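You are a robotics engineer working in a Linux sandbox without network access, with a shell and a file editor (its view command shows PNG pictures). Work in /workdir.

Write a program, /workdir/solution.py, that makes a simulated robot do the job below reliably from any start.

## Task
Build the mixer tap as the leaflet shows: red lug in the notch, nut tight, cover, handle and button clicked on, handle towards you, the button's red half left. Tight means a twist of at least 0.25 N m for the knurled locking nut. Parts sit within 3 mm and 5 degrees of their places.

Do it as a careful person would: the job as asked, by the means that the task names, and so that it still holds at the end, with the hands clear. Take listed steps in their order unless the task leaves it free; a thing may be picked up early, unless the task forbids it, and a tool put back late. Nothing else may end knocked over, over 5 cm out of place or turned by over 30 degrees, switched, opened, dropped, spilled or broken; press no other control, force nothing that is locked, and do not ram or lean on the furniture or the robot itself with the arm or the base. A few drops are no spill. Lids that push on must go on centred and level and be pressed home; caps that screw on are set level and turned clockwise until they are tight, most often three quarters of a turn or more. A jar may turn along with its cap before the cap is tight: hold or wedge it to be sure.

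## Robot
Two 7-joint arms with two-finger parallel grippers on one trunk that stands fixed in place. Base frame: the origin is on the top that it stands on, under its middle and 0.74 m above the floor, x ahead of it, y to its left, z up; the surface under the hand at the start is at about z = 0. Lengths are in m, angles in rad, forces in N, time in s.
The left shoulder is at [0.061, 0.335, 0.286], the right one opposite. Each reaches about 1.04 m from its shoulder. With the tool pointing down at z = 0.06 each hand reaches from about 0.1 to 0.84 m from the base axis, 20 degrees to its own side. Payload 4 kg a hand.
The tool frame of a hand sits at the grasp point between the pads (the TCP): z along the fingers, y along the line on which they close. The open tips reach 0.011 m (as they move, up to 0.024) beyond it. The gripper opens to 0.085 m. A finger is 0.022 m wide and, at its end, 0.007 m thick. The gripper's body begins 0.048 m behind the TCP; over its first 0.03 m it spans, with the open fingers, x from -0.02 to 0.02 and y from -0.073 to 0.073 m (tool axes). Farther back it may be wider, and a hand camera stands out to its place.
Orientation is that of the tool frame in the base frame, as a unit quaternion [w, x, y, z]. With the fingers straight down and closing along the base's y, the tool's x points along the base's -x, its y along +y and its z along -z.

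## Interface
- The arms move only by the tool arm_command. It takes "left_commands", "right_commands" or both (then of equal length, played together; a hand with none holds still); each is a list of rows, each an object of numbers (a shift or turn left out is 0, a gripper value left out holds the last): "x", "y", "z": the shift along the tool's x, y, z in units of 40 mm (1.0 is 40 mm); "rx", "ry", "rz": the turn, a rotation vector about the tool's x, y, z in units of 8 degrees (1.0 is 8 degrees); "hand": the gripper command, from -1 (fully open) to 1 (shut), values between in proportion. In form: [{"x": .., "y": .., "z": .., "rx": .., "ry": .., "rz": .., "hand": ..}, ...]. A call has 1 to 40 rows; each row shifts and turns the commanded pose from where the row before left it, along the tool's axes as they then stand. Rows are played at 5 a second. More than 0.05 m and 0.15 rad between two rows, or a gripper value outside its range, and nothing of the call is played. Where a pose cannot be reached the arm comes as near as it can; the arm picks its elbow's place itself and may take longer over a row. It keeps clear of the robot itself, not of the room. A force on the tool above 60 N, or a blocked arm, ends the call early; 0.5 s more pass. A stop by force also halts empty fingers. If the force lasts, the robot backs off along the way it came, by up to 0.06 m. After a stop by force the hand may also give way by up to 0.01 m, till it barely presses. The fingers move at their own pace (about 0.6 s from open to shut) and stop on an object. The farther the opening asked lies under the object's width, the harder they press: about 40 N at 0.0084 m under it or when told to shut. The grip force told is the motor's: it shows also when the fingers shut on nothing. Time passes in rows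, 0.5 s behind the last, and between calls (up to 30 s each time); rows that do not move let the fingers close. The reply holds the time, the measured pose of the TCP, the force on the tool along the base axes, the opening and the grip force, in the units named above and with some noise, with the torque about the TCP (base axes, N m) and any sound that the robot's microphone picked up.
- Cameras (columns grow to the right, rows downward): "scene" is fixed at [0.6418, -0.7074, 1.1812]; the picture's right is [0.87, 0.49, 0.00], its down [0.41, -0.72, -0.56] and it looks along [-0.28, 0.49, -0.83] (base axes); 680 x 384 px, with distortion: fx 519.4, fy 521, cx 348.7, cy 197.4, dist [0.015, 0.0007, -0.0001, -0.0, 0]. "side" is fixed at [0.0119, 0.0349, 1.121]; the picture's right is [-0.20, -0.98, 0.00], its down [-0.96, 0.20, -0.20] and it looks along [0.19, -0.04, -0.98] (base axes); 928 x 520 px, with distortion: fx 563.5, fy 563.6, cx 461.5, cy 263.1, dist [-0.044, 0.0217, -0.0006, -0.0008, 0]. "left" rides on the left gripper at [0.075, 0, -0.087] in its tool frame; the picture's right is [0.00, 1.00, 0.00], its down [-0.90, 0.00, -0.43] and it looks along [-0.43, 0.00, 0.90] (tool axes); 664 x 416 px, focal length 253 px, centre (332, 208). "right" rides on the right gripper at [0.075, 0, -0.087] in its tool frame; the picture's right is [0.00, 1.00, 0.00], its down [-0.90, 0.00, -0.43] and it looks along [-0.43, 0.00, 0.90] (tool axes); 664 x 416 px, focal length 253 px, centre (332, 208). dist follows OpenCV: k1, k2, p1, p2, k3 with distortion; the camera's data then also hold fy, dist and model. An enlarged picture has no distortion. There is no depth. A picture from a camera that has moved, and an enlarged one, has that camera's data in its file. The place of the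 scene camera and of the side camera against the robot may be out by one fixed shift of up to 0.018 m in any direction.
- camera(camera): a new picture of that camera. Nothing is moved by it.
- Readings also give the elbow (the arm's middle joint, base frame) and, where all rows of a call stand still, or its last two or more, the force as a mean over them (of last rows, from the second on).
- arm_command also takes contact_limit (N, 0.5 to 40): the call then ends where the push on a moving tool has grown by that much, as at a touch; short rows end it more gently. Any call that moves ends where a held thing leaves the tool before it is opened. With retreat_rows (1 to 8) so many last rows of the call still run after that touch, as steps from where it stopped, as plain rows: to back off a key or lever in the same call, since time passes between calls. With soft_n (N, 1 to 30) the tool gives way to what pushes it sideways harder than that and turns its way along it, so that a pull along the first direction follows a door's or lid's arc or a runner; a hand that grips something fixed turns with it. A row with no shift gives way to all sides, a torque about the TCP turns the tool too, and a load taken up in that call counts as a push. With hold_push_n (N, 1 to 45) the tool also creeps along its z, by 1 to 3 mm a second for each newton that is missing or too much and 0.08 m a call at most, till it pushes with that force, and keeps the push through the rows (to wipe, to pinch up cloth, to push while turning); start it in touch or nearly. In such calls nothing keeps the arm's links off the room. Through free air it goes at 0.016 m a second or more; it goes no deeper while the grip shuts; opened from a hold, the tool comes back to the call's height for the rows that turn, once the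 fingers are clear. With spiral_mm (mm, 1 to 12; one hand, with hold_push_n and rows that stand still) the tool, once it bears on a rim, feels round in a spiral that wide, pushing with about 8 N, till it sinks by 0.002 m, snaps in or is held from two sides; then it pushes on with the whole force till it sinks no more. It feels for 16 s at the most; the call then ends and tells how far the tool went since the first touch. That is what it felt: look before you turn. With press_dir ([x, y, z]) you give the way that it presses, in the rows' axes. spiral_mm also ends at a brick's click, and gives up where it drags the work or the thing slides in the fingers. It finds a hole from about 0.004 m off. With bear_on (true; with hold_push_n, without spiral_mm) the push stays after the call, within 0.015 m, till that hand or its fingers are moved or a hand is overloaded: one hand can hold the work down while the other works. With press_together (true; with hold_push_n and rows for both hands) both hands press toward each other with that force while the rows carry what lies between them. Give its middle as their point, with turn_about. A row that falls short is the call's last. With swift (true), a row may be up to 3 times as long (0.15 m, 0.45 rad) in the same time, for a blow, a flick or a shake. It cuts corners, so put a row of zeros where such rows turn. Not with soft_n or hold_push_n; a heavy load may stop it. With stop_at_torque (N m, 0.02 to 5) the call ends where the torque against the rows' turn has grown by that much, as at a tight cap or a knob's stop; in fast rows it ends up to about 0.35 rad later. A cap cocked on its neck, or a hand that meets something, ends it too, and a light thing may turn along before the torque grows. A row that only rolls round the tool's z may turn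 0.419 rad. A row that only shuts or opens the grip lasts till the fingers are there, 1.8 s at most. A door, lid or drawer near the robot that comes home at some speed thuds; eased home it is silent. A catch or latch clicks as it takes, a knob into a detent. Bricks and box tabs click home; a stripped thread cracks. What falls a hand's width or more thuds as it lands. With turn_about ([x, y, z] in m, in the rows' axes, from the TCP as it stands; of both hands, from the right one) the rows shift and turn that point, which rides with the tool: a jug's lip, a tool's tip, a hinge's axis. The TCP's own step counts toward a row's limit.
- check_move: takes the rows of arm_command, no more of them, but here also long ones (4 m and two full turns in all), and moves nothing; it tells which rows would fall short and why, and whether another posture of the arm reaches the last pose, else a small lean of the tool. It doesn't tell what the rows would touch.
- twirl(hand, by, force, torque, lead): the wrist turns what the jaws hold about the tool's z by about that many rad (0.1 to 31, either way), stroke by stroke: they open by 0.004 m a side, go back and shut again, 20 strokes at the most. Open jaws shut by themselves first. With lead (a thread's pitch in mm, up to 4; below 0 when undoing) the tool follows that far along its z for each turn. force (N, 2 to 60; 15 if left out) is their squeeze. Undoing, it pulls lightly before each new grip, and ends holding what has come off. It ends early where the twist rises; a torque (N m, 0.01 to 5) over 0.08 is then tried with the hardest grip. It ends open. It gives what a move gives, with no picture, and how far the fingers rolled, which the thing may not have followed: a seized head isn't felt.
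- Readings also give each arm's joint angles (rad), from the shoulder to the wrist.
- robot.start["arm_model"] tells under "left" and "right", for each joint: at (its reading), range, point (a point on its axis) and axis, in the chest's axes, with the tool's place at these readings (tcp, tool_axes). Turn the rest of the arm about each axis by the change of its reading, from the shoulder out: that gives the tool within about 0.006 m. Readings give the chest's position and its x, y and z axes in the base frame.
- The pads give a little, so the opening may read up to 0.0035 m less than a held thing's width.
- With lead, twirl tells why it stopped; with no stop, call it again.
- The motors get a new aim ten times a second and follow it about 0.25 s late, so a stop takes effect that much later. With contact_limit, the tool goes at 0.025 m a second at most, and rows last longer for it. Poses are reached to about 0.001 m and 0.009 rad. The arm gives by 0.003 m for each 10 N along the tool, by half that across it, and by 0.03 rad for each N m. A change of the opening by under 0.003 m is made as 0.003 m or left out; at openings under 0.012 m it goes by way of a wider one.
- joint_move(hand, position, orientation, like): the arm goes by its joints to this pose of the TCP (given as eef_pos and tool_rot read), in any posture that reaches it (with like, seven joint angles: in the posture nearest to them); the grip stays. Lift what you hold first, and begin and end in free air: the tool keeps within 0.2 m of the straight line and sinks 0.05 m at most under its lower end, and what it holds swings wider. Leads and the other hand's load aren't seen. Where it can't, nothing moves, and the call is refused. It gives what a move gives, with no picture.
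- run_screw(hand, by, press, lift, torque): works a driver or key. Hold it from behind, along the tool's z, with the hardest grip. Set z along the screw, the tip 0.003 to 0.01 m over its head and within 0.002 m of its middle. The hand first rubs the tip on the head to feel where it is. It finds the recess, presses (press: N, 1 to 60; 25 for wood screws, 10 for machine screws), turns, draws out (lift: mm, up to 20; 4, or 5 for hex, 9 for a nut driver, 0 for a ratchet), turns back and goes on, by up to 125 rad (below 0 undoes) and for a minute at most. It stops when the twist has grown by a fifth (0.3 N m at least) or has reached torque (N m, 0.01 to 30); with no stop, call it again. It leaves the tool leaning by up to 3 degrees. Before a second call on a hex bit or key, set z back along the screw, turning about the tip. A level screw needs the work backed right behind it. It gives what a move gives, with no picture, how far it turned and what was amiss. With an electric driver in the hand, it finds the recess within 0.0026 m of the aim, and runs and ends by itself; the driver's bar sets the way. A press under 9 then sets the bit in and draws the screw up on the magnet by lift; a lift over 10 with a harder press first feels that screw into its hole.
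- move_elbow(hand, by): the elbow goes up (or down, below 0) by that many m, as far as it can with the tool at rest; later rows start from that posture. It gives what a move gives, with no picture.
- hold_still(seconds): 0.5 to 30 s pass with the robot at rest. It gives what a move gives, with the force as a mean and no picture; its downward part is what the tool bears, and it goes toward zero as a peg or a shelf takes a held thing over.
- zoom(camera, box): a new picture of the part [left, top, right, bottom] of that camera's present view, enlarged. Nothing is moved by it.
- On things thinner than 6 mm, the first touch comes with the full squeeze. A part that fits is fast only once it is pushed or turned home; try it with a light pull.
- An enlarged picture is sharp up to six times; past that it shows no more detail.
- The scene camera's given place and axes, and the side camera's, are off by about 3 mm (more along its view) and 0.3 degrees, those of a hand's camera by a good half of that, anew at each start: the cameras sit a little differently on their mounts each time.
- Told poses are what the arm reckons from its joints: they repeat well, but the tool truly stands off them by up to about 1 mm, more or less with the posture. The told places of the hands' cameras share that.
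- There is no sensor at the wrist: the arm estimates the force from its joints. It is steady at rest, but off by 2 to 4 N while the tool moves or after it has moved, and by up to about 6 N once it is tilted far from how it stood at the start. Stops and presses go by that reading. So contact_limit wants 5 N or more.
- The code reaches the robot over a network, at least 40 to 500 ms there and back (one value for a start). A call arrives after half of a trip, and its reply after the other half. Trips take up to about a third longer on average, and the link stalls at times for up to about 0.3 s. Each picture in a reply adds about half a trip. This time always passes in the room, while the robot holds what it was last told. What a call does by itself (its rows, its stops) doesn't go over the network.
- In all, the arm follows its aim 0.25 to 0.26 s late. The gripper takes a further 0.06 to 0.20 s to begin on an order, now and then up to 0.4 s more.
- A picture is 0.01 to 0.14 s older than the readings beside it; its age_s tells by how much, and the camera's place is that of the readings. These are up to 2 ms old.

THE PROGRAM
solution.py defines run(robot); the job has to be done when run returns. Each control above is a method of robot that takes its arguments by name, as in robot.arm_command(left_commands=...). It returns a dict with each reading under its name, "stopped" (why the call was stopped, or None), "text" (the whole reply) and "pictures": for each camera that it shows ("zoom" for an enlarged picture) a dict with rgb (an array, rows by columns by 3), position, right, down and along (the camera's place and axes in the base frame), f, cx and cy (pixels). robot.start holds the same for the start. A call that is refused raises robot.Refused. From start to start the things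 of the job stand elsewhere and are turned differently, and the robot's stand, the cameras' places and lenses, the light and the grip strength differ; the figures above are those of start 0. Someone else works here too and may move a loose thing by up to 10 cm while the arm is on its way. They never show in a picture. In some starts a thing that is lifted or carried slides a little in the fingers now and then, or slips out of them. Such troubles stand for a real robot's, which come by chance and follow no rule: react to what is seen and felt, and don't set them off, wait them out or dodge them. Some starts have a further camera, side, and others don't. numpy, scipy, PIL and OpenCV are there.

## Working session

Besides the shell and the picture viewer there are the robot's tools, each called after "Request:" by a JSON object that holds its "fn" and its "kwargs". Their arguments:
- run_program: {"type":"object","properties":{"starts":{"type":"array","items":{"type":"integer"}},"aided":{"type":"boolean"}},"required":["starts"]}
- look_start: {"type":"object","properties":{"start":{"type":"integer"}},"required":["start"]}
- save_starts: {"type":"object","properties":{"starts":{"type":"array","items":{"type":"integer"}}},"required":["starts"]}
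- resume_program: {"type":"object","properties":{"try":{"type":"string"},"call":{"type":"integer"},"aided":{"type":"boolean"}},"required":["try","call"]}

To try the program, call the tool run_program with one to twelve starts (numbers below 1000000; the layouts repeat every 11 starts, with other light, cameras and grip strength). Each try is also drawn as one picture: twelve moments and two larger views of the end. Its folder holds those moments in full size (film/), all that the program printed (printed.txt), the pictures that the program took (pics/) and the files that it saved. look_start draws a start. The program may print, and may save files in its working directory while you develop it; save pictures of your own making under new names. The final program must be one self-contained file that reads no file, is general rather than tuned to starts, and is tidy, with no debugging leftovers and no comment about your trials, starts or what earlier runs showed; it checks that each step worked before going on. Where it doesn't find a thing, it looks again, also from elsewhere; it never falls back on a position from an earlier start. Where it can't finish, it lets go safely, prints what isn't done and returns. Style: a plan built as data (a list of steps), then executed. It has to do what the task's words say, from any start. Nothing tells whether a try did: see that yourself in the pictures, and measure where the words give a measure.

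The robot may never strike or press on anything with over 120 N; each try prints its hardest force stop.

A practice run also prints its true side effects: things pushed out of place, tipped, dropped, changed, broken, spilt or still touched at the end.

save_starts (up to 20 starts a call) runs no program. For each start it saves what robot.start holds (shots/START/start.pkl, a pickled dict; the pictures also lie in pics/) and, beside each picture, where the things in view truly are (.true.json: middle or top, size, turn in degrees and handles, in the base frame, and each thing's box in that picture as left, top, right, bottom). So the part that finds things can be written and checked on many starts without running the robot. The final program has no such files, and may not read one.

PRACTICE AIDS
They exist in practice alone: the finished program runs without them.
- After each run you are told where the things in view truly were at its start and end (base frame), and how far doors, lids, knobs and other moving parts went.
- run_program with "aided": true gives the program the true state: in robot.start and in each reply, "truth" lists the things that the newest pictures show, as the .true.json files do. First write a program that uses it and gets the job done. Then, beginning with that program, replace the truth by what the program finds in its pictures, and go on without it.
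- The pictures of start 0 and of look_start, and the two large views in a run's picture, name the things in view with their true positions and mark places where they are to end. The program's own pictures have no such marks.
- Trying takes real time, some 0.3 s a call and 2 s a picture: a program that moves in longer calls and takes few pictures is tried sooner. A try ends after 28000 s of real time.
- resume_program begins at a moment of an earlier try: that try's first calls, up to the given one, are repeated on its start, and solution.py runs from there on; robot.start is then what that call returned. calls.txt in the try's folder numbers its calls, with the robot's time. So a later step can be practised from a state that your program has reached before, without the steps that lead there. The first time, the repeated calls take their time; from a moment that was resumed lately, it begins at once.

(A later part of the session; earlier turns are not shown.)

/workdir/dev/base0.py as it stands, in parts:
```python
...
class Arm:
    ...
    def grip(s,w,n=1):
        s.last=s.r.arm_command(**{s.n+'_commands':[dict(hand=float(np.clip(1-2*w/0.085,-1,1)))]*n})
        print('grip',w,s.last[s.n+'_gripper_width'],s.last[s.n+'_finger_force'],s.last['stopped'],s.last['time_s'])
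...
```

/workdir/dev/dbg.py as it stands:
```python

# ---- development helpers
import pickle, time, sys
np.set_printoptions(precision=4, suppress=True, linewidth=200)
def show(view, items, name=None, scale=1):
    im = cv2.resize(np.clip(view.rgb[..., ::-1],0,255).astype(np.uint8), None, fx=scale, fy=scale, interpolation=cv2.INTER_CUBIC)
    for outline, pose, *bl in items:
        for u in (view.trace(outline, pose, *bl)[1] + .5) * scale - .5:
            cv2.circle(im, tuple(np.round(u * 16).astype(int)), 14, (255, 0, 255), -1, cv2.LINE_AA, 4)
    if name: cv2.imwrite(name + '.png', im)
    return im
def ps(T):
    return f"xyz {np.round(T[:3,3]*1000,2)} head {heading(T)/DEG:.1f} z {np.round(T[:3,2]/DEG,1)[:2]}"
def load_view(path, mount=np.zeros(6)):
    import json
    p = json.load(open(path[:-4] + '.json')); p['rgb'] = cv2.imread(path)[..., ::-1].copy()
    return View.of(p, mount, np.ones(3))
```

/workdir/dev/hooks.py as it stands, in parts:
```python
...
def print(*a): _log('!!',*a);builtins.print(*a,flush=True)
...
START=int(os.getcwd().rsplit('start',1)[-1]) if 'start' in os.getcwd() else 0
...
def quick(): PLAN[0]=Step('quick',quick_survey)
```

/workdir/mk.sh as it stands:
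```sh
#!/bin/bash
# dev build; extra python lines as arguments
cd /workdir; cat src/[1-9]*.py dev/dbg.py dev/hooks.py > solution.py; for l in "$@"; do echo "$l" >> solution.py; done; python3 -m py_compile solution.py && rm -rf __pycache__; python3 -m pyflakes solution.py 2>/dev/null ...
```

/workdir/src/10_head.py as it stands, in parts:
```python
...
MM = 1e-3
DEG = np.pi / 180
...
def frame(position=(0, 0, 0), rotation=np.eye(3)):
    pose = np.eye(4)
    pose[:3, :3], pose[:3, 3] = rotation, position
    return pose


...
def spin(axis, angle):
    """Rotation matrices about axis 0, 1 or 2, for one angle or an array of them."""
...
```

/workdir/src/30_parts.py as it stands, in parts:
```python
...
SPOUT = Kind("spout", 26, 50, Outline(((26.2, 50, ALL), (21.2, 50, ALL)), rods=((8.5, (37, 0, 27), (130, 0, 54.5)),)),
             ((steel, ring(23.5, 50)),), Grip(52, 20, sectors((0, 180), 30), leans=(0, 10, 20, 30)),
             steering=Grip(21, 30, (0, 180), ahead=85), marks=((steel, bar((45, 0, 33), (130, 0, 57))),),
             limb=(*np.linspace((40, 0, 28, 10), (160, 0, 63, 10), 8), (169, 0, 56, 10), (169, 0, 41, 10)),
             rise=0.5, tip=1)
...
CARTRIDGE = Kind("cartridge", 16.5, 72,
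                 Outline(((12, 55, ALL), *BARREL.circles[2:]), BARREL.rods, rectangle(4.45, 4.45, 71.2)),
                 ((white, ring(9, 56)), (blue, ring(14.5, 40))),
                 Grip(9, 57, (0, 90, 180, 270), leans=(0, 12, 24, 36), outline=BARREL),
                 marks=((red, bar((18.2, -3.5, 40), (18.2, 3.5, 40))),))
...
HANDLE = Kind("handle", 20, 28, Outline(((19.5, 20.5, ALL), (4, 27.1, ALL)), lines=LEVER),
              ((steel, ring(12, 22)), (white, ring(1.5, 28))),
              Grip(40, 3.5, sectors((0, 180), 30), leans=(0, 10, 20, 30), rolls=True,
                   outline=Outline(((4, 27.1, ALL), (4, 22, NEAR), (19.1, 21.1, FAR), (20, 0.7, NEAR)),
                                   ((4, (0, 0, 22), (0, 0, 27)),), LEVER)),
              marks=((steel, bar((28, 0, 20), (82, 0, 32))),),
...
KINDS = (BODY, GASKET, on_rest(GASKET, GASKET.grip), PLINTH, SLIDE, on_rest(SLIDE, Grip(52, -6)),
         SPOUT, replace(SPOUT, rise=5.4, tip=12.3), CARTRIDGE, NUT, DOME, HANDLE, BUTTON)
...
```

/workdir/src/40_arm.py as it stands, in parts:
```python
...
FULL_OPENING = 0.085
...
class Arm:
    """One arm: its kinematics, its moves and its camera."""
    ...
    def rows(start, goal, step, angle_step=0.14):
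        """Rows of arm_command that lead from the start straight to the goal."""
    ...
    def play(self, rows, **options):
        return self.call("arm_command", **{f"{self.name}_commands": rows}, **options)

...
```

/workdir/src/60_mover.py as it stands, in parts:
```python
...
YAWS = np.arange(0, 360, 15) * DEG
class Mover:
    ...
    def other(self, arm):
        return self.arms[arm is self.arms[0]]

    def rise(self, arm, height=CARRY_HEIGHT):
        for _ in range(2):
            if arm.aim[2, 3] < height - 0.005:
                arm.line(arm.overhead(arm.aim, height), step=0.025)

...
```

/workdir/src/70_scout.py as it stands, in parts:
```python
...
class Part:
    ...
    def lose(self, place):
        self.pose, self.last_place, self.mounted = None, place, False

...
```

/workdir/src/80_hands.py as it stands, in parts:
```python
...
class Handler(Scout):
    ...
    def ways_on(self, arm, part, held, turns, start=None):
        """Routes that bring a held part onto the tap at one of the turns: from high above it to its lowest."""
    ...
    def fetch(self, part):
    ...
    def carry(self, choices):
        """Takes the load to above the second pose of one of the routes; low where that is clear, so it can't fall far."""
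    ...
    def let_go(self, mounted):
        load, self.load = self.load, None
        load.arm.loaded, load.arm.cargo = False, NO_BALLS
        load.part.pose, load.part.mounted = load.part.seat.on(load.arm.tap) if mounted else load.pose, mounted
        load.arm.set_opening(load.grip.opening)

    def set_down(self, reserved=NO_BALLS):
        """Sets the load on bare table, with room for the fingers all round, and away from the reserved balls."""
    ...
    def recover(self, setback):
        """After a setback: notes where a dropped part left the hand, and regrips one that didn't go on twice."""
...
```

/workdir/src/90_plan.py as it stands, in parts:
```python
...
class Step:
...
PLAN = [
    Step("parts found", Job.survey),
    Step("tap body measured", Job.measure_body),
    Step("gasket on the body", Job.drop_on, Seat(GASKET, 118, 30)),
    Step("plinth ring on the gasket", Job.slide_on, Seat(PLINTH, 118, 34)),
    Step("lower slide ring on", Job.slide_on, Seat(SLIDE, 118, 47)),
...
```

```bash
cd /workdir; for d in runs/0[2-4]*; do if [ -f $d/printed.txt ]; then n=$(grep -c "slipped\|isn't in the fingers" $d/printed.txt); if [ $n -gt 0 ]; then echo "$d: $(cat $d/printed.txt | sort | uniq -c | cut -c5-110 | tr '\n' '|' | cut -c1-420)"; fi; fi; done
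```

```text
runs/024_start3:   1       button 0 xyz [ 393.68 -281.64   -0.02] head -177.6 z [-0.  0.]|  1       dome cover 0 xyz [ 413.07 -371.15    0.04] head -0.0 z [-0.  0.]|  1       handle 0 xyz [ 324.7  -287.12    0.06] head 179.9 z [-0.  0.]|  1       nut 0 xyz [384.44 322.44  -0.05] head -0.0 z [-0.  0.]|  1     f001_lying_spout q 0.92 xyz [124.12 -37.29   0.45] head -54.5 z [ 0.8 -0.6] | d [-0.9  1.8 -0. ] 1|  1     f002_lying_spout q 0
runs/027_start0:   1       button 0 xyz [ 341.63 -293.38    0.  ] head 41.4 z [0. 0.]|  1       button 0 xyz [ 346.36 -289.58   -0.01] head 39.2 z [-0.  0.]|  1       cartridge 0 xyz [381.24 -99.62   0.02] head 36.4 z [-0.  0.]|  1       dome cover 0 xyz [ 334.46 -372.13    0.08] head -0.0 z [-0.  0.]|  1       gasket 14 xyz [295.27 270.3   13.87] head -102.8 z [-0.  0.]|  1       handle 0 xyz [ 166.44 -223.9    -0.06] head -27.7 z [
runs/027_start10:   1       button 0 xyz [416.2   74.    -0.01] head 30.0 z [-0.  0.]|  2       button 0 xyz [418.89  72.42  -0.01] head 29.9 z [-0.  0.]|  1       cartridge 0 xyz [ 74.64 448.37  -0.02] head -159.3 z [-0. -0.]|  1       cartridge 0 xyz [ 74.85 447.45   0.  ] head -153.6 z [-0.  0.]|  1       dome cover 0 xyz [288.69  10.11   0.04] head 0.0 z [-0.  0.]|  1       dome cover 0 xyz [289.97   8.79   0.03] head -0.0 z [0. 0
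runs/031_start23:   1 The tap is built.|  1 button clicked on, red half left: the part slipped out of the fingers|
runs/031_start24:   1 The tap is built.|  1 nut tight: the part slipped out of the fingers|
runs/033_start32:   1 Not done: gasket on the body; plinth ring on the gasket; lower slide ring on; room made for the spout;|  1 gasket on the body: not found: gasket|  1 gasket on the body: the gasket isn't to be seen on the tap|  1 gasket on the body: the part slipped out of the fingers|
runs/033_start35:   1 Not done: gasket on the body; plinth ring on the gasket; lower slide ring on; room made for the spout;|  9 gasket on the body: the gasket isn't where it was seen|  1 gasket on the body: the part slipped out of the fingers|
runs/035_start43:   1 Not done: gasket on the body; plinth ring on the gasket; lower slide ring on; room made for the spout;|  1 gasket on the body: the part slipped out of the fingers|
runs/036_start40:   1 Not done: gasket on the body; plinth ring on the gasket; lower slide ring on; room made for the spout;|  1 gasket on the body: the gasket isn't in the fingers|
runs/040_start44:   1 Not done: gasket on the body; plinth ring on the gasket; lower slide ring on; room made for the spout;|  1 gasket on the body: the part slipped out of the fingers|
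runs/043_start41:   1                                 ~~~~~^^^^^|  1                              hand_balls(load.grip.opening), pillars, self.room, bias, arm.cargo))|  1                     ~~~~~~~~~~~~^^^^^^^^^^^^^^^^^^^^^^^^^^^^^^^^^^^^^^^^^^^^^^^^^^^^^^^^^^^^^|  1               ~~~~~~~~~^^^^^^^^^^^^^^^^^^^^^^^^^^^^^^^^^^^^^^^^^^^^|  1            ~~~~~~~^^^^^^^^^^^|  1            ~~~~~~~~~^^^^^^^^^^^^^^^^^^^^^^^^^^^^^^^^^^^^^^^^^^^
runs/046_start51:   1 The tap is built.|  1 cartridge in, its red lug in the notch: the part slipped out of the fingers|  1 plinth ring on the gasket: the part slipped out of the fingers|
runs/046_start53:   1 Not done: button clicked on, red half left|  1 button clicked on, red half left: the button isn't in the fingers|  1 button clicked on, red half left: the button isn't to be seen on the tap|  8 button clicked on, red half left: the button isn't where it was seen|
runs/046_start56:   1 The tap is built.|  1 nut tight: the part slipped out of the fingers|
```

```bash
cd /workdir; for r in 046_start51 046_start56; do echo "## $r"; grep -n "slipped" -B5 -A14 runs/$r/log.txt | cut -c1-210; done; ls runs/046_start51 | grep -v "^f0\|state"; cat dev/z2.py
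```

```text
## 046_start51
95-    f018_still_plinth q 0.90 d [-0.1 -0.8 -0.8]
96-   #113 t146 r arm_c4 {'contact_limit': 6} p[133.1 242.2  21.7] F[-1.3  1.9  1.9] w74.2 
97-   #114 t147 r arm_c1 [-0.08] p[133.1 242.3  21.9] F[-1.3  1.9  2.5] w56.2 
98-   #115 t148 r arm_c5  p[133.  241.6  57.3] F[ 1.   0.1 -0.4] w56.2 
99-   #117 t150 r arm_c18  p[138.4 225.7 133.2] F[1.2 1.4 1.8] w46.1 stopped in row 5 (right hand): the held thing left the tool; the commanded pose is now the measured one
100:!! plinth ring on the gasket: the part slipped out of the fingers
101-   #118 t151 r arm_c1 [-0.74] p[138.4 225.8 133.1] F[1.1 1.3 2. ] w74.2 
102-   #119 t153 r arm_c7  p[138.6 224.9 290.3] F[0.3 2.3 0.5] w74.2 
103-   #120 t156 r joint0  p[112.3 -35.2 369.8] F[-0.3 -0.3  2.1] w74.2 
104-   #122 t160 l joint0  p[136.7 227.2 360. ] F[ 0.1 -1.4  1. ] w85.3 
105-  take left cost 0.08 yaw 59 lean 0 swivel 0.00
106-  search: xyz [180.35 102.77  -0.11] head 134.9 z [0. 0.] 
107-      plinth ring 0 xyz [140.33 232.82  -0.02] head -0.0 z [-0. -0.]
108-      slide ring 14 xyz [324.57 156.94  13.98] head 63.0 z [ 0. -0.]
109-      spout 5.4 xyz [-26.93 190.     5.7 ] head -122.9 z [ -7.4 -10.3]
110-      slide ring 14 xyz [365.53 232.45  13.98] head 60.0 z [0. 0.]
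111-      cartridge 0 xyz [444.62 138.7   -0.01] head 81.0 z [0. 0.]
112-      nut 0 xyz [327.75 356.02  -0.06] head 0.0 z [-0.  0.]
113-      dome cover 0 xyz [  70.86 -188.2     0.04] head 0.0 z [0. 0.]
114-      handle 0 xyz [229.39 -61.43   0.01] head 75.0 z [-0.  0.]
--
230-   #231 t295 r arm_c3  p[444.4 137.7 100.9] F[-1.1  0.4  0.6] w25.2 
231-    f040_still_cartridge q 0.83 d [ 0.3  0.2 -0.2]
232-   #233 t297 r arm_c5 {'contact_limit': 6} p[444.8 137.6  81.4] F[-0.6  1.6  2.6] w25.2 
233-   #234 t298 r arm_c1 [1.0] p[444.8 137.6  81.7] F[-0.4  1.7  2.6] w9.4 
234-   #235 t299 r arm_c5  p[444.2 138.3 117.3] F[ 0.5 -0.8  2. ] w0.0 stopped in row 5 (right hand): the held thing left the tool; the commanded pose is now the measured one
235:!! cartridge in, its red lug in the notch: the part slipped out of the fingers
236-   #236 t300 r arm_c1 [0.41] p[444.5 138.2 117.4] F[0.2 0.1 0.7] w24.8 
237-   #237 t302 r arm_c7  p[444.8 138.1 290.7] F[-1.5 -1.2  0.4] w24.8 
238-   #238 t306 r joint0  p[111.8 -34.7 370.4] F[-0.1 -0.4  1.8] w24.8 
239-   #240 t308 l joint0  p[444.6 137.7 359.8] F[-0.2 -1.4  1.8] w85.3 
240-  take left cost 0.28 yaw 17 lean 0 swivel 0.00
241-   #250 t322 l joint0  p[444.8 138.5 359.6] F[ 0.2 -1.2  1.8] w85.3 
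242-  take left cost 0.42 yaw -163 lean 0 swivel 0.00
243-   #260 t327 l joint0  p[379.4  89.9 360.4] F[-0.6 -1.8  3.7] w85.3 
244-  take left cost 0.45 yaw 180 lean 0 swivel 0.00
245-   #270 t332 l joint0  p[270.1 259.9 360.5] F[-2.1 -1.   0.9] w85.3 
246-  take left cost 0.19 yaw 180 lean 0 swivel 0.45
247-  search: xyz [180.35 102.77  -0.11] head 134.9 z [0. 0.] 
248-      cartridge 0 xyz [444.52 138.03   0.01] head 78.2 z [0. 0.]
249-      nut 0 xyz [329.29 353.87  -0.04] head -0.0 z [-0.  0.]
## 046_start56
254-    f045_still_nut q 0.77 d [ 0.   0.  -0.3]
255-   #255 t439 r arm_c5 {'contact_limit': 6} p[304.7 115.6  23. ] F[-0.7  0.1  1.2] w65.9 
256-   #256 t441 r arm_c1 [0.12] p[304.9 115.8  23.4] F[-0.4  0.3  1.2] w49.6 
257-   #257 t443 r arm_c5  p[305.2 116.2  58.7] F[-1.3  0.4 -1. ] w49.6 
258-   #259 t446 r arm_c17  p[276.9  69.4 147.8] F[-0.2  1.6 -0.2] w37.9 heard: thud stopped in row 7 (right hand): the held thing left the tool; the commanded pose is now the measured one
259:!! nut tight: the part slipped out of the fingers
260-   #260 t447 r arm_c1 [-0.54] p[276.7  68.9 147.8] F[-0.6  1.2  0.6] w65.9 
261-   #261 t449 r arm_c6  p[277.5  69.  290.1] F[0.  0.4 0.1] w65.9 
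262-   #262 t452 r joint0  p[  99.2 -104.   370. ] F[-0.4  1.1 -0.1] w65.9 
263-   #264 t458 l joint0  p[276.3  69.2 360.4] F[-0.9  2.4  0.8] w85.3 
264-  take left cost 0.09 yaw 14 lean 0 swivel 0.00
265-  search: xyz [204.72 -49.73   0.06] head 179.9 z [0. 0.] 
266-      nut 0 xyz [285.58  89.86  -0.04] head -0.0 z [-0. -0.]
267-      dome cover 0 xyz [ 292.86 -397.53    0.01] head 0.0 z [ 0. -0.]
268-      handle 0 xyz [ 145.12 -301.15    0.02] head 20.2 z [0. 0.]
269-      button 0 xyz [ 413.25 -338.47   -0.01] head 91.7 z [0. 0.]
270-   #273 t469 l joint0  p[359.5 330.1 370. ] F[-1.   0.8  0.1] w85.3 
271-   #275 t473 r joint0  p[286.3  89.9 289.5] F[-1.3  0.5 -0.4] w65.9 
272-  take right cost 0.21 yaw 120 lean 0 swivel -0.00
273-   #277 t474 r arm_c1 [-0.54] p[285.8  89.6 289.9] F[-1.3  0.5 -0.5] w65.9 
calls.txt
film
film.png
log.txt
pics
printed.txt
solution.py
RES={}
RESUME=('runs/040_start41',2);STOP=3;ATTEMPTS=1
def TWEAK(job):
    global SQUEEZE
    part=job.parts[PLAN[2].seat]
    for _ in range(4):
      try:
        job.fetch(part);job.set_down(np.array([[0.213,y,0,0.08] for y in np.arange(0,0.4,0.03)]));break
      except Setback as e: print(e);job.recover(e)
    up=GASKET.grip;ln=Grip(7,0,lean_cost=-12,offset=24.5,play=10,felt=True)
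    for rep in range(9):
      for name,grip,sq,op in (('up',up,12,24),('lean',ln,12,24),('lean',ln,12,24)):
        object.__setattr__(GASKET,'grip',grip);SQUEEZE=sq*MM
        try:
            job.fetch(part);load=job.load;arm=load.arm;job.look_at_load()
            arm.settle(load.tool(frame(load.pose[:3,3]*[1,1,0]+[0,0,0.004],spin(2,heading(load.pose)))))
            job.look_at_load();before=load.pose;w=arm.opening;out=unit((arm.pose[:3,3]+arm.pose[:3,2]*0.0245-before[:3,3])*[1,1,0])
            job.load=None;arm.loaded=False;arm.set_opening(op*MM);part.pose=frame(before[:3,3]*[1,1,0],spin(2,heading(before)));part.kind=GASKET
            arm.line(raised(arm.aim,0.03));job.look_closely(arm,part);d=(part.pose-before)[:3,3]/MM
            RES.setdefault(name,[]).append(round(float(d@out),1))
        except Setback as e:
            print(name,op,e);job.recover(e)
    print(RES);raise SystemExit
```

```bash
cd /workdir; cat dev/lib.py dev/off.py dev/ed.py; ls shots | head -30; python3 -c "
import json;d=json.load(open('shots/0/pics/000_scene.true.json')) if __import__('os').path.exists('shots/0/pics/000_scene.true.json') else None;print(str(d)[:2500])"; ls shots/0 shots/0/pics
```

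```text
import os
_src=''.join(open('/workdir/'+f).read() for f in os.environ.get('SRC','src/10_head.py src/15_colour.py src/20_vision.py src/30_parts.py src/40_arm.py src/50_room.py dev/dbg.py').split())
exec(compile(_src,'lib','exec'))
import glob
def survey(n):
    f=sorted(glob.glob(f'/workdir/runs/*_start{n}/survey.pkl'))[-1]
    d=pickle.load(open(f,'rb'));out=[]
    for i in range(4):
        name,pics=d[i]
        g=colour_gain(pics[0]['rgb'],np.ones(3))
        out.append([View.of(p,np.zeros(6),g) for p in pics])
    return d['truth'],out
NAMES={'base gasket':'gasket','plinth ring':'plinth ring','slide ring':'slide ring','swivel spout':'spout','valve cartridge':'cartridge','knurled locking nut':'nut','dome cover':'dome cover','tap handle':'handle','hot and cold button':'button'}
def true_poses(tr):
    out=[]
    for t in (tr.values() if isinstance(tr,dict) else tr):
        if t['name'] not in NAMES: continue
        k=[k for k in KINDS if k.name==NAMES[t['name']]][0];c=np.array(t['centre'],float);y=t['yaw']*DEG
        if k is SPOUT:
            R=spin(2,y-90*DEG)@spin(1,(12.3 if t['tilt']>6 else t['tilt'])*DEG);P=frame(c-R@[0.077,0,0.037],R)
        elif k is HANDLE:
            R=spin(2,y-90*DEG);P=frame(c-R@[0.0345,0,0.017],R)
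        else:
            h=y-90*DEG if k is CARTRIDGE else y+np.pi
            P=frame([c[0],c[1],t['foot_top_z'][0]],spin(2,h))
        if not any(k2 is k and apart(P,P2)[0]<0.02 for k2,P2 in out): out.append((k,P))
    return out
def fitfile(pattern):
    f=sorted(glob.glob(pattern))[0];d=pickle.load(open(f,'rb'))
    d['view']=View(d['rgb'].astype(np.float32),d['pose'],d['f'],d['centre']);d['name']=f;return d
import os,glob,gzip
os.environ['SRC']=' '.join(sorted(f[9:] for f in glob.glob('/workdir/src/[1-9]*.py')))+' dev/dbg.py'
exec(open('/workdir/dev/lib.py').read())
class Fake:
    Refused=Exception
def load_job(run,i):
    st=pickle.load(gzip.open(f'/workdir/runs/{run}/state{i}.pkl','rb'))
    r=Fake();r.start=pickle.load(open('/workdir/shots/0/start.pkl','rb'));r.start.update(st['start'])
    job=Job(r,[s.seat for s in PLAN if s.seat]);job.tap=st['tap']
    for p,(k,*x) in zip(job.parts.values(),st['parts']): p.kind=KINDS[k];p.pose,p.last_place,p.mounted,p.clicked=x[:4]
    for a,x in zip(job.arms,st['arms']): a.mount,a.tap,a.gain=x
    job.room.free,job.room.known=st['room'];job.room.leave_out(job.pillars())
    return job
def sub(p,old,new):
    s=open(p).read(); assert s.count(old)==1,(p,old,s.count(old)); open(p,'w').write(s.replace(old,new))
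def between(p,a,b,new):
    s=open(p).read(); i=s.index(a); j=s.index(b,i) if b else len(s); open(p,'w').write(s[:i]+new+s[j:])
0
1
10
11
12
13
14
15
16
17
18
19
2
3
4
5
6
7
8
9
{'time_s': 0.0, 'things': [{'name': 'base gasket', 'centre': [0.3, 0.277, 0.016], 'size': [0.054, 0.054, 0.004], 'yaw': -103.0, 'tilt': 0, 'foot_top_z': [0.014, 0.018], 'box': [400, 127, 420, 142]}, {'name': 'plinth ring', 'centre': [0.454, 0.182, 0.007], 'size': [0.056, 0.056, 0.013], 'yaw': -124.0, 'tilt': 0, 'foot_top_z': [0.0, 0.013], 'box': [434, 171, 455, 189]}, {'name': 'slide ring', 'centre': [0.281, 0.193, 0.016], 'size': [0.05, 0.05, 0.004], 'yaw': -103.0, 'tilt': 0, 'foot_top_z': [0.014, 0.019], 'box': [382, 144, 400, 159]}, {'name': 'swivel spout', 'centre': [0.135, -0.094, 0.025], 'size': [0.05, 0.205, 0.074], 'yaw': 175.0, 'tilt': 12, 'foot_top_z': [-0.033, 0.084], 'box': [267, 174, 320, 234]}, {'name': 'slide ring', 'centre': [0.262, 0.109, 0.016], 'size': [0.05, 0.05, 0.004], 'yaw': -103.0, 'tilt': 0, 'foot_top_z': [0.014, 0.019], 'box': [363, 161, 381, 177]}, {'name': 'valve cartridge', 'centre': [0.385, -0.094, 0.036], 'size': [0.033, 0.036, 0.072], 'yaw': 128.0, 'tilt': 0, 'foot_top_z': [0.0, 0.072], 'box': [370, 229, 385, 251]}, {'name': 'knurled locking nut', 'centre': [0.179, 0.221, 0.008], 'size': [0.048, 0.048, 0.015], 'yaw': -7.0, 'tilt': 0, 'foot_top_z': [0.0, 0.015], 'box': [357, 126, 364, 142]}, {'name': 'dome cover', 'centre': [0.334, -0.371, 0.012], 'size': [0.055, 0.055, 0.024], 'yaw': 140.0, 'tilt': 0, 'foot_top_z': [0.0, 0.025], 'box': [290, 311, 316, 337]}, {'name': 'tap handle', 'centre': [0.205, -0.274, 0.017], 'size': [0.04, 0.109, 0.034], 'yaw': 72.0, 'tilt': 0, 'foot_top_z': [0.0, 0.034], 'box': [263, 249, 295, 280]}, {'name': 'hot and cold button', 'centre':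 [0.342, -0.294, 0.006], 'size': [0.02, 0.02, 0.011], 'yaw': -140.0, 'tilt': 0, 'foot_top_z': [0.0, 0.011], 'box': [319, 294, 327, 304]}, {'name': 'tap carton', 'centre': [0.63, 0.37, 0.035], 'size': [0.26, 0.2, 0.07], 'yaw': -86.0, 'tilt': 0, 'foot_top_z': [0.0, 0.07], 'box': [480, 103, 579, 206]}, {'name': 'mixer tap leaflet', 'centre': [0.596, -0.152, 0.133], 'size': [0.42, 0.193, 0.265], 'yaw': -97.0, 'tilt': 0, 'foot_top_z': [0.0, 0.265], 'box': [361, 192, 533, 395]}, {'name': 'ring rest', 'centre': [0.281, 0.193, 0.007], 'size': [0.24, 0.044, 0.014], 'yaw': -103.0, 'tilt': 0, 'foot_top_z': [0.0, 0.014], 'box': [359, 126, 422, 183]}]}
shots/0:
pics
start.pkl

shots/0/pics:
000_left.json
000_left.png
000_left.true.json
000_right.json
000_right.png
000_right.true.json
000_scene.json
000_scene.png
000_scene.true.json
000_side.json
000_side.png
000_side.true.json
```

View /workdir/runs/046_start53/film.png

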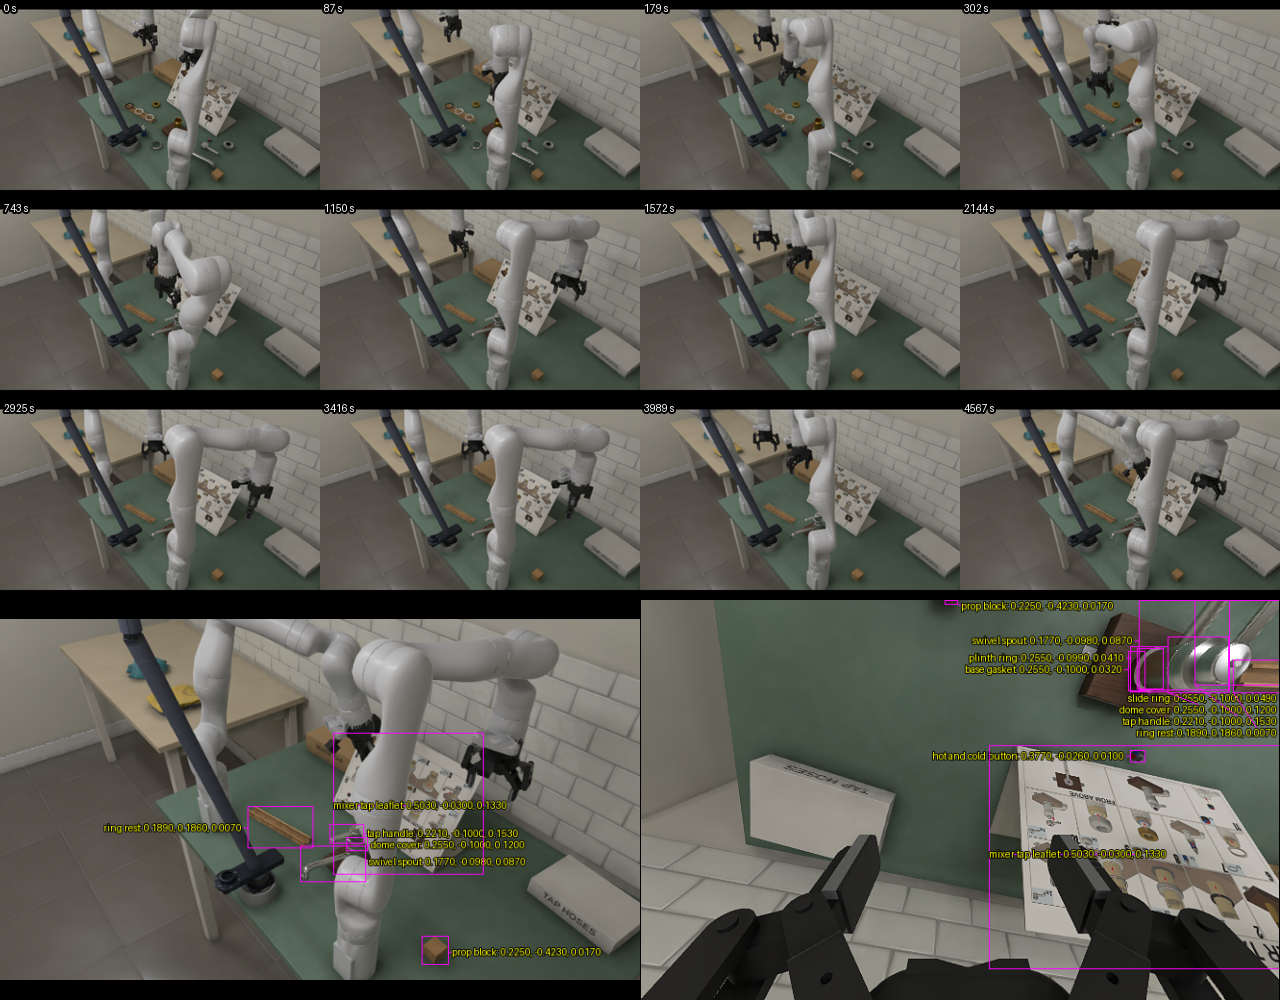

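```bash
cd /workdir; cat > dev/truth.py <<'EOF'
NAMES={'base gasket':'gasket','plinth ring':'plinth ring','slide ring':'slide ring','swivel spout':'spout','valve cartridge':'cartridge','knurled locking nut':'nut','dome cover':'dome cover','tap handle':'handle','hot and cold button':'button'}
def truths(job,name,near):
    out=[]
    for cam in (job.worker.name,'scene',job.other(job.worker).name):
        tr=job.robot.camera(camera=cam).get('truth') or []
        out+=[t for t in (tr.values() if isinstance(tr,dict) else tr) if NAMES.get(t['name'])==name]
        if out and name!='slide ring': break
    return min(out,key=lambda t:np.linalg.norm(np.array(t['centre'][:2])-near[:2])) if out else None
def true_pose(t):
    k=[k for k in KINDS if k.name==NAMES[t['name']]][0];c=np.array(t['centre'],float);y=t['yaw']*DEG
    if k is SPOUT:
        R=spin(2,y-90*DEG)@spin(1,(12.3 if t['tilt']>6 else t['tilt'])*DEG);return ([k for k in KINDS if k.name=='spout'][t['tilt']>6],frame(c-R@[0.077,0,0.037],R))
    if k is HANDLE:
        R=spin(2,y-90*DEG);return k,frame(c-R@[0.0345,0,0.017],R)
    return k,frame([c[0],c[1],t['foot_top_z'][0]],spin(2,y-90*DEG if k is CARTRIDGE else y+np.pi))
EOF
cat > dev/w1.py <<'EOF'
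import random
random.seed(START);quick();STOP=3
class Fumbled(Exception): pass
def _follow(self,poses):
    job=_JOB[0];rows=[];at=[]
    for a,b in zip([self.aim,*poses],poses):
        r=self.rows(a,b,0.03);rows+=r;at+=[b@job.load.held]*len(r)
    ok=[i for i in range(len(rows)) if np.linalg.norm((at[i]-job.tap)[:2,3])>0.09+0.04*bool(job.load.part.kind.limb)] or [0]
    k=random.choice(ok);rows=rows[:k+3];rows[k]['hand']=float(1-2*(job.load.grip.width+8)*MM/FULL_OPENING)
    for f in range(0,len(rows),40): self.loaded=False;self.play(rows[f:f+40])
    self.aim=self.pose;raise Fumbled(at[k])
def experiment(job):
    Arm.follow=_follow
    for part in [job.parts[PLAN[i].seat] for i in (8,6,12,13,11,9,3,2)]:
        for rep in range(6):
            try:
                job.fetch(part);load=job.load
                turns=[part.seat.turn*DEG] if part.kind.marks else YAWS
                job.carry(job.ways_on(load.arm,part,load.held,turns));print(part.name,'joint move');job.set_down();break
            except Fumbled as e:
                at=e.args[0]
                if job.load: job.let_go(False)
                job.rise(job.worker,0.2);t=truths(job,part.name,at[:3,3])
                if t is None: print(part.name,'from',np.round(at[:3,3]*1000),'unseen');part.lose(at[:3,3]);break
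                k,P=true_pose(t);good=t['tilt']<(14 if part.name=='spout' else 3) and abs(P[2,3])<0.008
                print(part.name,'from z',round(at[2,3]*1000),'tilt',t['tilt'],'z',t['centre'][2],'moved',np.round(np.linalg.norm((P-at)[:2,3])*1000),'ok' if good else f'BAD {t["centre"]} call {_CALLS[0]}')
                if not good: part.pose=frame(np.array(t['centre'])*[1,1,0]);break
                part.kind,part.pose=k,P
            except Setback as e:
                print(part.name,e)
                if isinstance(e,Missing): break
                try: job.recover(e)
                except Fumbled: job.let_go(False)
    raise SystemExit
PLAN[2]=Step('exp',experiment)
EOF
./mk.sh "$(cat dev/truth.py dev/w1.py)"
```

```text
(no output)
```

Request:
{"fn": "run_program", "kwargs": {"starts": [1,2,3,4], "aided": true}}

```text
start 1: the program crashed; ended at 44 s after 29 calls; force stops 0; side effects: none; picture: runs/047_start1/film.png
truly, at the start (base frame, m): base gasket middle [0.168, 0.331, 0.016], turned -85.0 degrees; plinth ring middle [0.076, 0.201, 0.007], turned -134.0 degrees; slide ring middle [0.175, 0.245, 0.016], turned -85.0 degrees; swivel spout middle [0.372, -0.063, 0.025], turned -178.0 degrees; slide ring middle [0.183, 0.16, 0.016], turned -85.0 degrees; valve cartridge middle [0.252, 0.268, 0.036], turned -156.0 degrees; knurled locking nut middle [0.305, 0.115, 0.008], turned -144.0 degrees; dome cover middle [0.295, -0.397, 0.012], turned -138.0 degrees; tap handle middle [0.18, -0.289, 0.017], turned 110.0 degrees; hot and cold button middle [0.416, -0.338, 0.006], turned -84.0 degrees; tap carton middle [0.58, 0.42, 0.035], turned -86.0 degrees; mixer tap leaflet middle [0.543, -0.056, 0.133], turned -98.0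 degrees
truly, at the end (base frame, m): base gasket middle [0.168, 0.331, 0.016], turned -85.0 degrees; plinth ring middle [0.076, 0.201, 0.007], turned -134.0 degrees; slide ring middle [0.175, 0.245, 0.016], turned -85.0 degrees; swivel spout middle [0.372, -0.063, 0.025], turned -178.0 degrees; slide ring middle [0.183, 0.16, 0.016], turned -85.0 degrees; valve cartridge middle [0.252, 0.268, 0.036], turned -156.0 degrees; knurled locking nut middle [0.305, 0.115, 0.008], turned -144.0 degrees; dome cover middle [0.295, -0.397, 0.012], turned -138.0 degrees; tap handle middle [0.18, -0.289, 0.017], turned 110.0 degrees; hot and cold button middle [0.416, -0.338, 0.006], turned -84.0 degrees; mixer tap leaflet middle [0.543, -0.056, 0.133], turned -98.0 degrees; ring rest middle [0.175, 0.245, 0.007], turned -85.0 degrees; prop block middle [0.175, -0.373, 0.017], turned -90.0 degrees
Traceback (most recent call last):
  File "solution.py", line 1783, in run
    _run(_Rb(robot))
    ~~~~^^^^^^^^^^^^
  File "solution.py", line 1673, in run
    if not achieve(job, step):
           ~~~~~~~^^^^^^^^^^^
  File "solution.py", line 1777, in achieve
    return _achieve(job,step)
  File "solution.py", line 1660, in achieve
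    step.action(job, *([job.parts[step.seat]] if step.seat else []))
    ~~~~~~~~~~~^^^^^^^^^^^^^^^^^^^^^^^^^^^^^^^^^^^^^^^^^^^^^^^^^^^^^
  File "solution.py", line 1819, in experiment
    for part in [job.parts[PLAN[i].seat] for i in (8,6,12,13,11,9,3,2)]:
                 ~~~~~~~~~^^^^^^^^^^^^^^
KeyError: None

start 2: the program crashed; ended at 38 s after 29 calls; force stops 0; side effects: none; picture: runs/047_start2/film.png
truly, at the start (base frame, m): base gasket middle [0.238, 0.341, 0.016], turned -94.0 degrees; plinth ring middle [0.321, 0.293, 0.007], turned -143.0 degrees; slide ring middle [0.231, 0.255, 0.016], turned -94.0 degrees; swivel spout middle [0.105, -0.189, 0.025], turned -103.0 degrees; slide ring middle [0.225, 0.17, 0.016], turned -94.0 degrees; valve cartridge middle [0.136, -0.012, 0.036], turned -70.0 degrees; knurled locking nut middle [0.013, 0.151, 0.008], turned -5.0 degrees; dome cover middle [0.329, -0.289, 0.012], turned 167.0 degrees; tap handle middle [0.337, -0.177, 0.017], turned 97.0 degrees; hot and cold button middle [0.4, -0.307, 0.006], turned 163.0 degrees; mixer tap leaflet middle [0.518, 0.094, 0.133], turned -85.0 degrees; tap carton middle [0.63, 0.47, 0.035], turned -86.0 degrees; ring rest middle [0.231, 0.255, 0.007], turned -94.0 degrees
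truly, at the end (base frame, m): base gasket middle [0.238, 0.341, 0.016], turned -94.0 degrees; plinth ring middle [0.321, 0.293, 0.007], turned -143.0 degrees; slide ring middle [0.231, 0.255, 0.016], turned -94.0 degrees; swivel spout middle [0.105, -0.189, 0.025], turned -103.0 degrees; slide ring middle [0.225, 0.17, 0.016], turned -94.0 degrees; valve cartridge middle [0.136, -0.012, 0.036], turned -70.0 degrees; knurled locking nut middle [0.013, 0.151, 0.008], turned -5.0 degrees; dome cover middle [0.329, -0.289, 0.012], turned 167.0 degrees; tap handle middle [0.337, -0.177, 0.017], turned 97.0 degrees; hot and cold button middle [0.4, -0.307, 0.006], turned 163.0 degrees; mixer tap leaflet middle [0.518, 0.094, 0.133], turned -85.0 degrees; ring rest middle [0.231, 0.255, 0.007], turned -94.0 degrees; prop block middle [0.225, -0.323, 0.017], turned -90.0 degrees
Traceback (most recent call last):
  File "solution.py", line 1783, in run
    _run(_Rb(robot))
    ~~~~^^^^^^^^^^^^
  File "solution.py", line 1673, in run
    if not achieve(job, step):
           ~~~~~~~^^^^^^^^^^^
  File "solution.py", line 1777, in achieve
    return _achieve(job,step)
  File "solution.py", line 1660, in achieve
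    step.action(job, *([job.parts[step.seat]] if step.seat else []))
    ~~~~~~~~~~~^^^^^^^^^^^^^^^^^^^^^^^^^^^^^^^^^^^^^^^^^^^^^^^^^^^^^
  File "solution.py", line 1819, in experiment
    for part in [job.parts[PLAN[i].seat] for i in (8,6,12,13,11,9,3,2)]:
                 ~~~~~~~~~^^^^^^^^^^^^^^
KeyError: None

start 3: the program crashed; ended at 39 s after 29 calls; force stops 0; side effects: none; picture: runs/047_start3/film.png
truly, at the start (base frame, m): base gasket middle [0.139, 0.23, 0.016], turned -74.0 degrees; plinth ring middle [0.397, 0.176, 0.007], turned -11.0 degrees; slide ring middle [0.163, 0.148, 0.016], turned -74.0 degrees; swivel spout middle [0.17, -0.101, 0.036], turned 37.0 degrees; slide ring middle [0.187, 0.065, 0.016], turned -74.0 degrees; valve cartridge middle [0.366, -0.124, 0.036], turned 90.0 degrees; knurled locking nut middle [0.433, 0.277, 0.008], turned 148.0 degrees; dome cover middle [0.415, -0.37, 0.012], turned -163.0 degrees; tap handle middle [0.293, -0.286, 0.017], turned -90.0 degrees; hot and cold button middle [0.393, -0.281, 0.006], turned 3.0 degrees; tap carton middle [0.63, 0.37, 0.035], turned -86.0 degrees; mixer tap leaflet middle [0.572, -0.181, 0.133], turned -91.0 degrees; ring rest middle [0.163, 0.148, 0.007], turned -74.0 degrees
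truly, at the end (base frame, m): base gasket middle [0.139, 0.23, 0.016], turned -74.0 degrees; plinth ring middle [0.397, 0.176, 0.007], turned -11.0 degrees; slide ring middle [0.163, 0.148, 0.016], turned -74.0 degrees; swivel spout middle [0.17, -0.101, 0.036], turned 37.0 degrees; slide ring middle [0.187, 0.065, 0.016], turned -74.0 degrees; valve cartridge middle [0.366, -0.124, 0.036], turned 90.0 degrees; knurled locking nut middle [0.433, 0.277, 0.008], turned 148.0 degrees; dome cover middle [0.415, -0.37, 0.012], turned -163.0 degrees; tap handle middle [0.293, -0.286, 0.017], turned -90.0 degrees; hot and cold button middle [0.393, -0.281, 0.006], turned 3.0 degrees; mixer tap leaflet middle [0.572, -0.181, 0.133], turned -91.0 degrees; ring rest middle [0.163, 0.148, 0.007], turned -74.0 degrees; prop block middle [0.225, -0.423, 0.017], turned -90.0 degrees
Traceback (most recent call last):
  File "solution.py", line 1783, in run
    _run(_Rb(robot))
    ~~~~^^^^^^^^^^^^
  File "solution.py", line 1673, in run
    if not achieve(job, step):
           ~~~~~~~^^^^^^^^^^^
  File "solution.py", line 1777, in achieve
    return _achieve(job,step)
  File "solution.py", line 1660, in achieve
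    step.action(job, *([job.parts[step.seat]] if step.seat else []))
    ~~~~~~~~~~~^^^^^^^^^^^^^^^^^^^^^^^^^^^^^^^^^^^^^^^^^^^^^^^^^^^^^
  File "solution.py", line 1819, in experiment
    for part in [job.parts[PLAN[i].seat] for i in (8,6,12,13,11,9,3,2)]:
                 ~~~~~~~~~^^^^^^^^^^^^^^
KeyError: None

start 4: the program crashed; ended at 45 s after 29 calls; force stops 0; side effects: none; picture: runs/047_start4/film.png
truly, at the start (base frame, m): base gasket middle [0.201, 0.278, 0.016], turned -93.0 degrees; plinth ring middle [-0.029, 0.094, 0.007], turned -91.0 degrees; slide ring middle [0.195, 0.192, 0.016], turned -93.0 degrees; swivel spout middle [0.263, -0.058, 0.037], turned -156.0 degrees; slide ring middle [0.19, 0.106, 0.016], turned -93.0 degrees; valve cartridge middle [0.248, 0.391, 0.036], turned 154.0 degrees; knurled locking nut middle [0.403, 0.224, 0.008], turned 101.0 degrees; dome cover middle [0.354, -0.421, 0.012], turned 2.0 degrees; tap handle middle [0.21, -0.241, 0.017], turned 87.0 degrees; hot and cold button middle [0.285, -0.325, 0.006], turned -10.0 degrees; mixer tap leaflet middle [0.51, -0.047, 0.133], turned -86.0 degrees; tap carton middle [0.58, 0.42, 0.035], turned -86.0 degrees; ring rest middle [0.195, 0.192, 0.007], turned -93.0 degrees
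truly, at the end (base frame, m): base gasket middle [0.201, 0.278, 0.016], turned -93.0 degrees; plinth ring middle [-0.029, 0.094, 0.007], turned -91.0 degrees; slide ring middle [0.195, 0.192, 0.016], turned -93.0 degrees; swivel spout middle [0.263, -0.058, 0.037], turned -156.0 degrees; slide ring middle [0.19, 0.106, 0.016], turned -93.0 degrees; valve cartridge middle [0.248, 0.391, 0.036], turned 154.0 degrees; knurled locking nut middle [0.403, 0.224, 0.008], turned 101.0 degrees; dome cover middle [0.354, -0.421, 0.012], turned 2.0 degrees; tap handle middle [0.21, -0.241, 0.017], turned 87.0 degrees; hot and cold button middle [0.285, -0.325, 0.006], turned -10.0 degrees; mixer tap leaflet middle [0.51, -0.047, 0.133], turned -86.0 degrees; ring rest middle [0.195, 0.192, 0.007], turned -93.0 degrees; prop block middle [0.175, -0.373, 0.017], turned -90.0 degrees
Traceback (most recent call last):
  File "solution.py", line 1783, in run
    _run(_Rb(robot))
    ~~~~^^^^^^^^^^^^
  File "solution.py", line 1673, in run
    if not achieve(job, step):
           ~~~~~~~^^^^^^^^^^^
  File "solution.py", line 1777, in achieve
    return _achieve(job,step)
  File "solution.py", line 1660, in achieve
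    step.action(job, *([job.parts[step.seat]] if step.seat else []))
    ~~~~~~~~~~~^^^^^^^^^^^^^^^^^^^^^^^^^^^^^^^^^^^^^^^^^^^^^^^^^^^^^
  File "solution.py", line 1819, in experiment
    for part in [job.parts[PLAN[i].seat] for i in (8,6,12,13,11,9,3,2)]:
                 ~~~~~~~~~^^^^^^^^^^^^^^
KeyError: None
```

```bash
cd /workdir; sed -i "s/^PLAN\[2\]=Step('exp',experiment)/PLAN[2]=Step('exp',lambda job,part:experiment(job),PLAN[2].seat)/" dev/w1.py; ./mk.sh "$(cat dev/truth.py dev/w1.py)"
```

```text
(no output)
```

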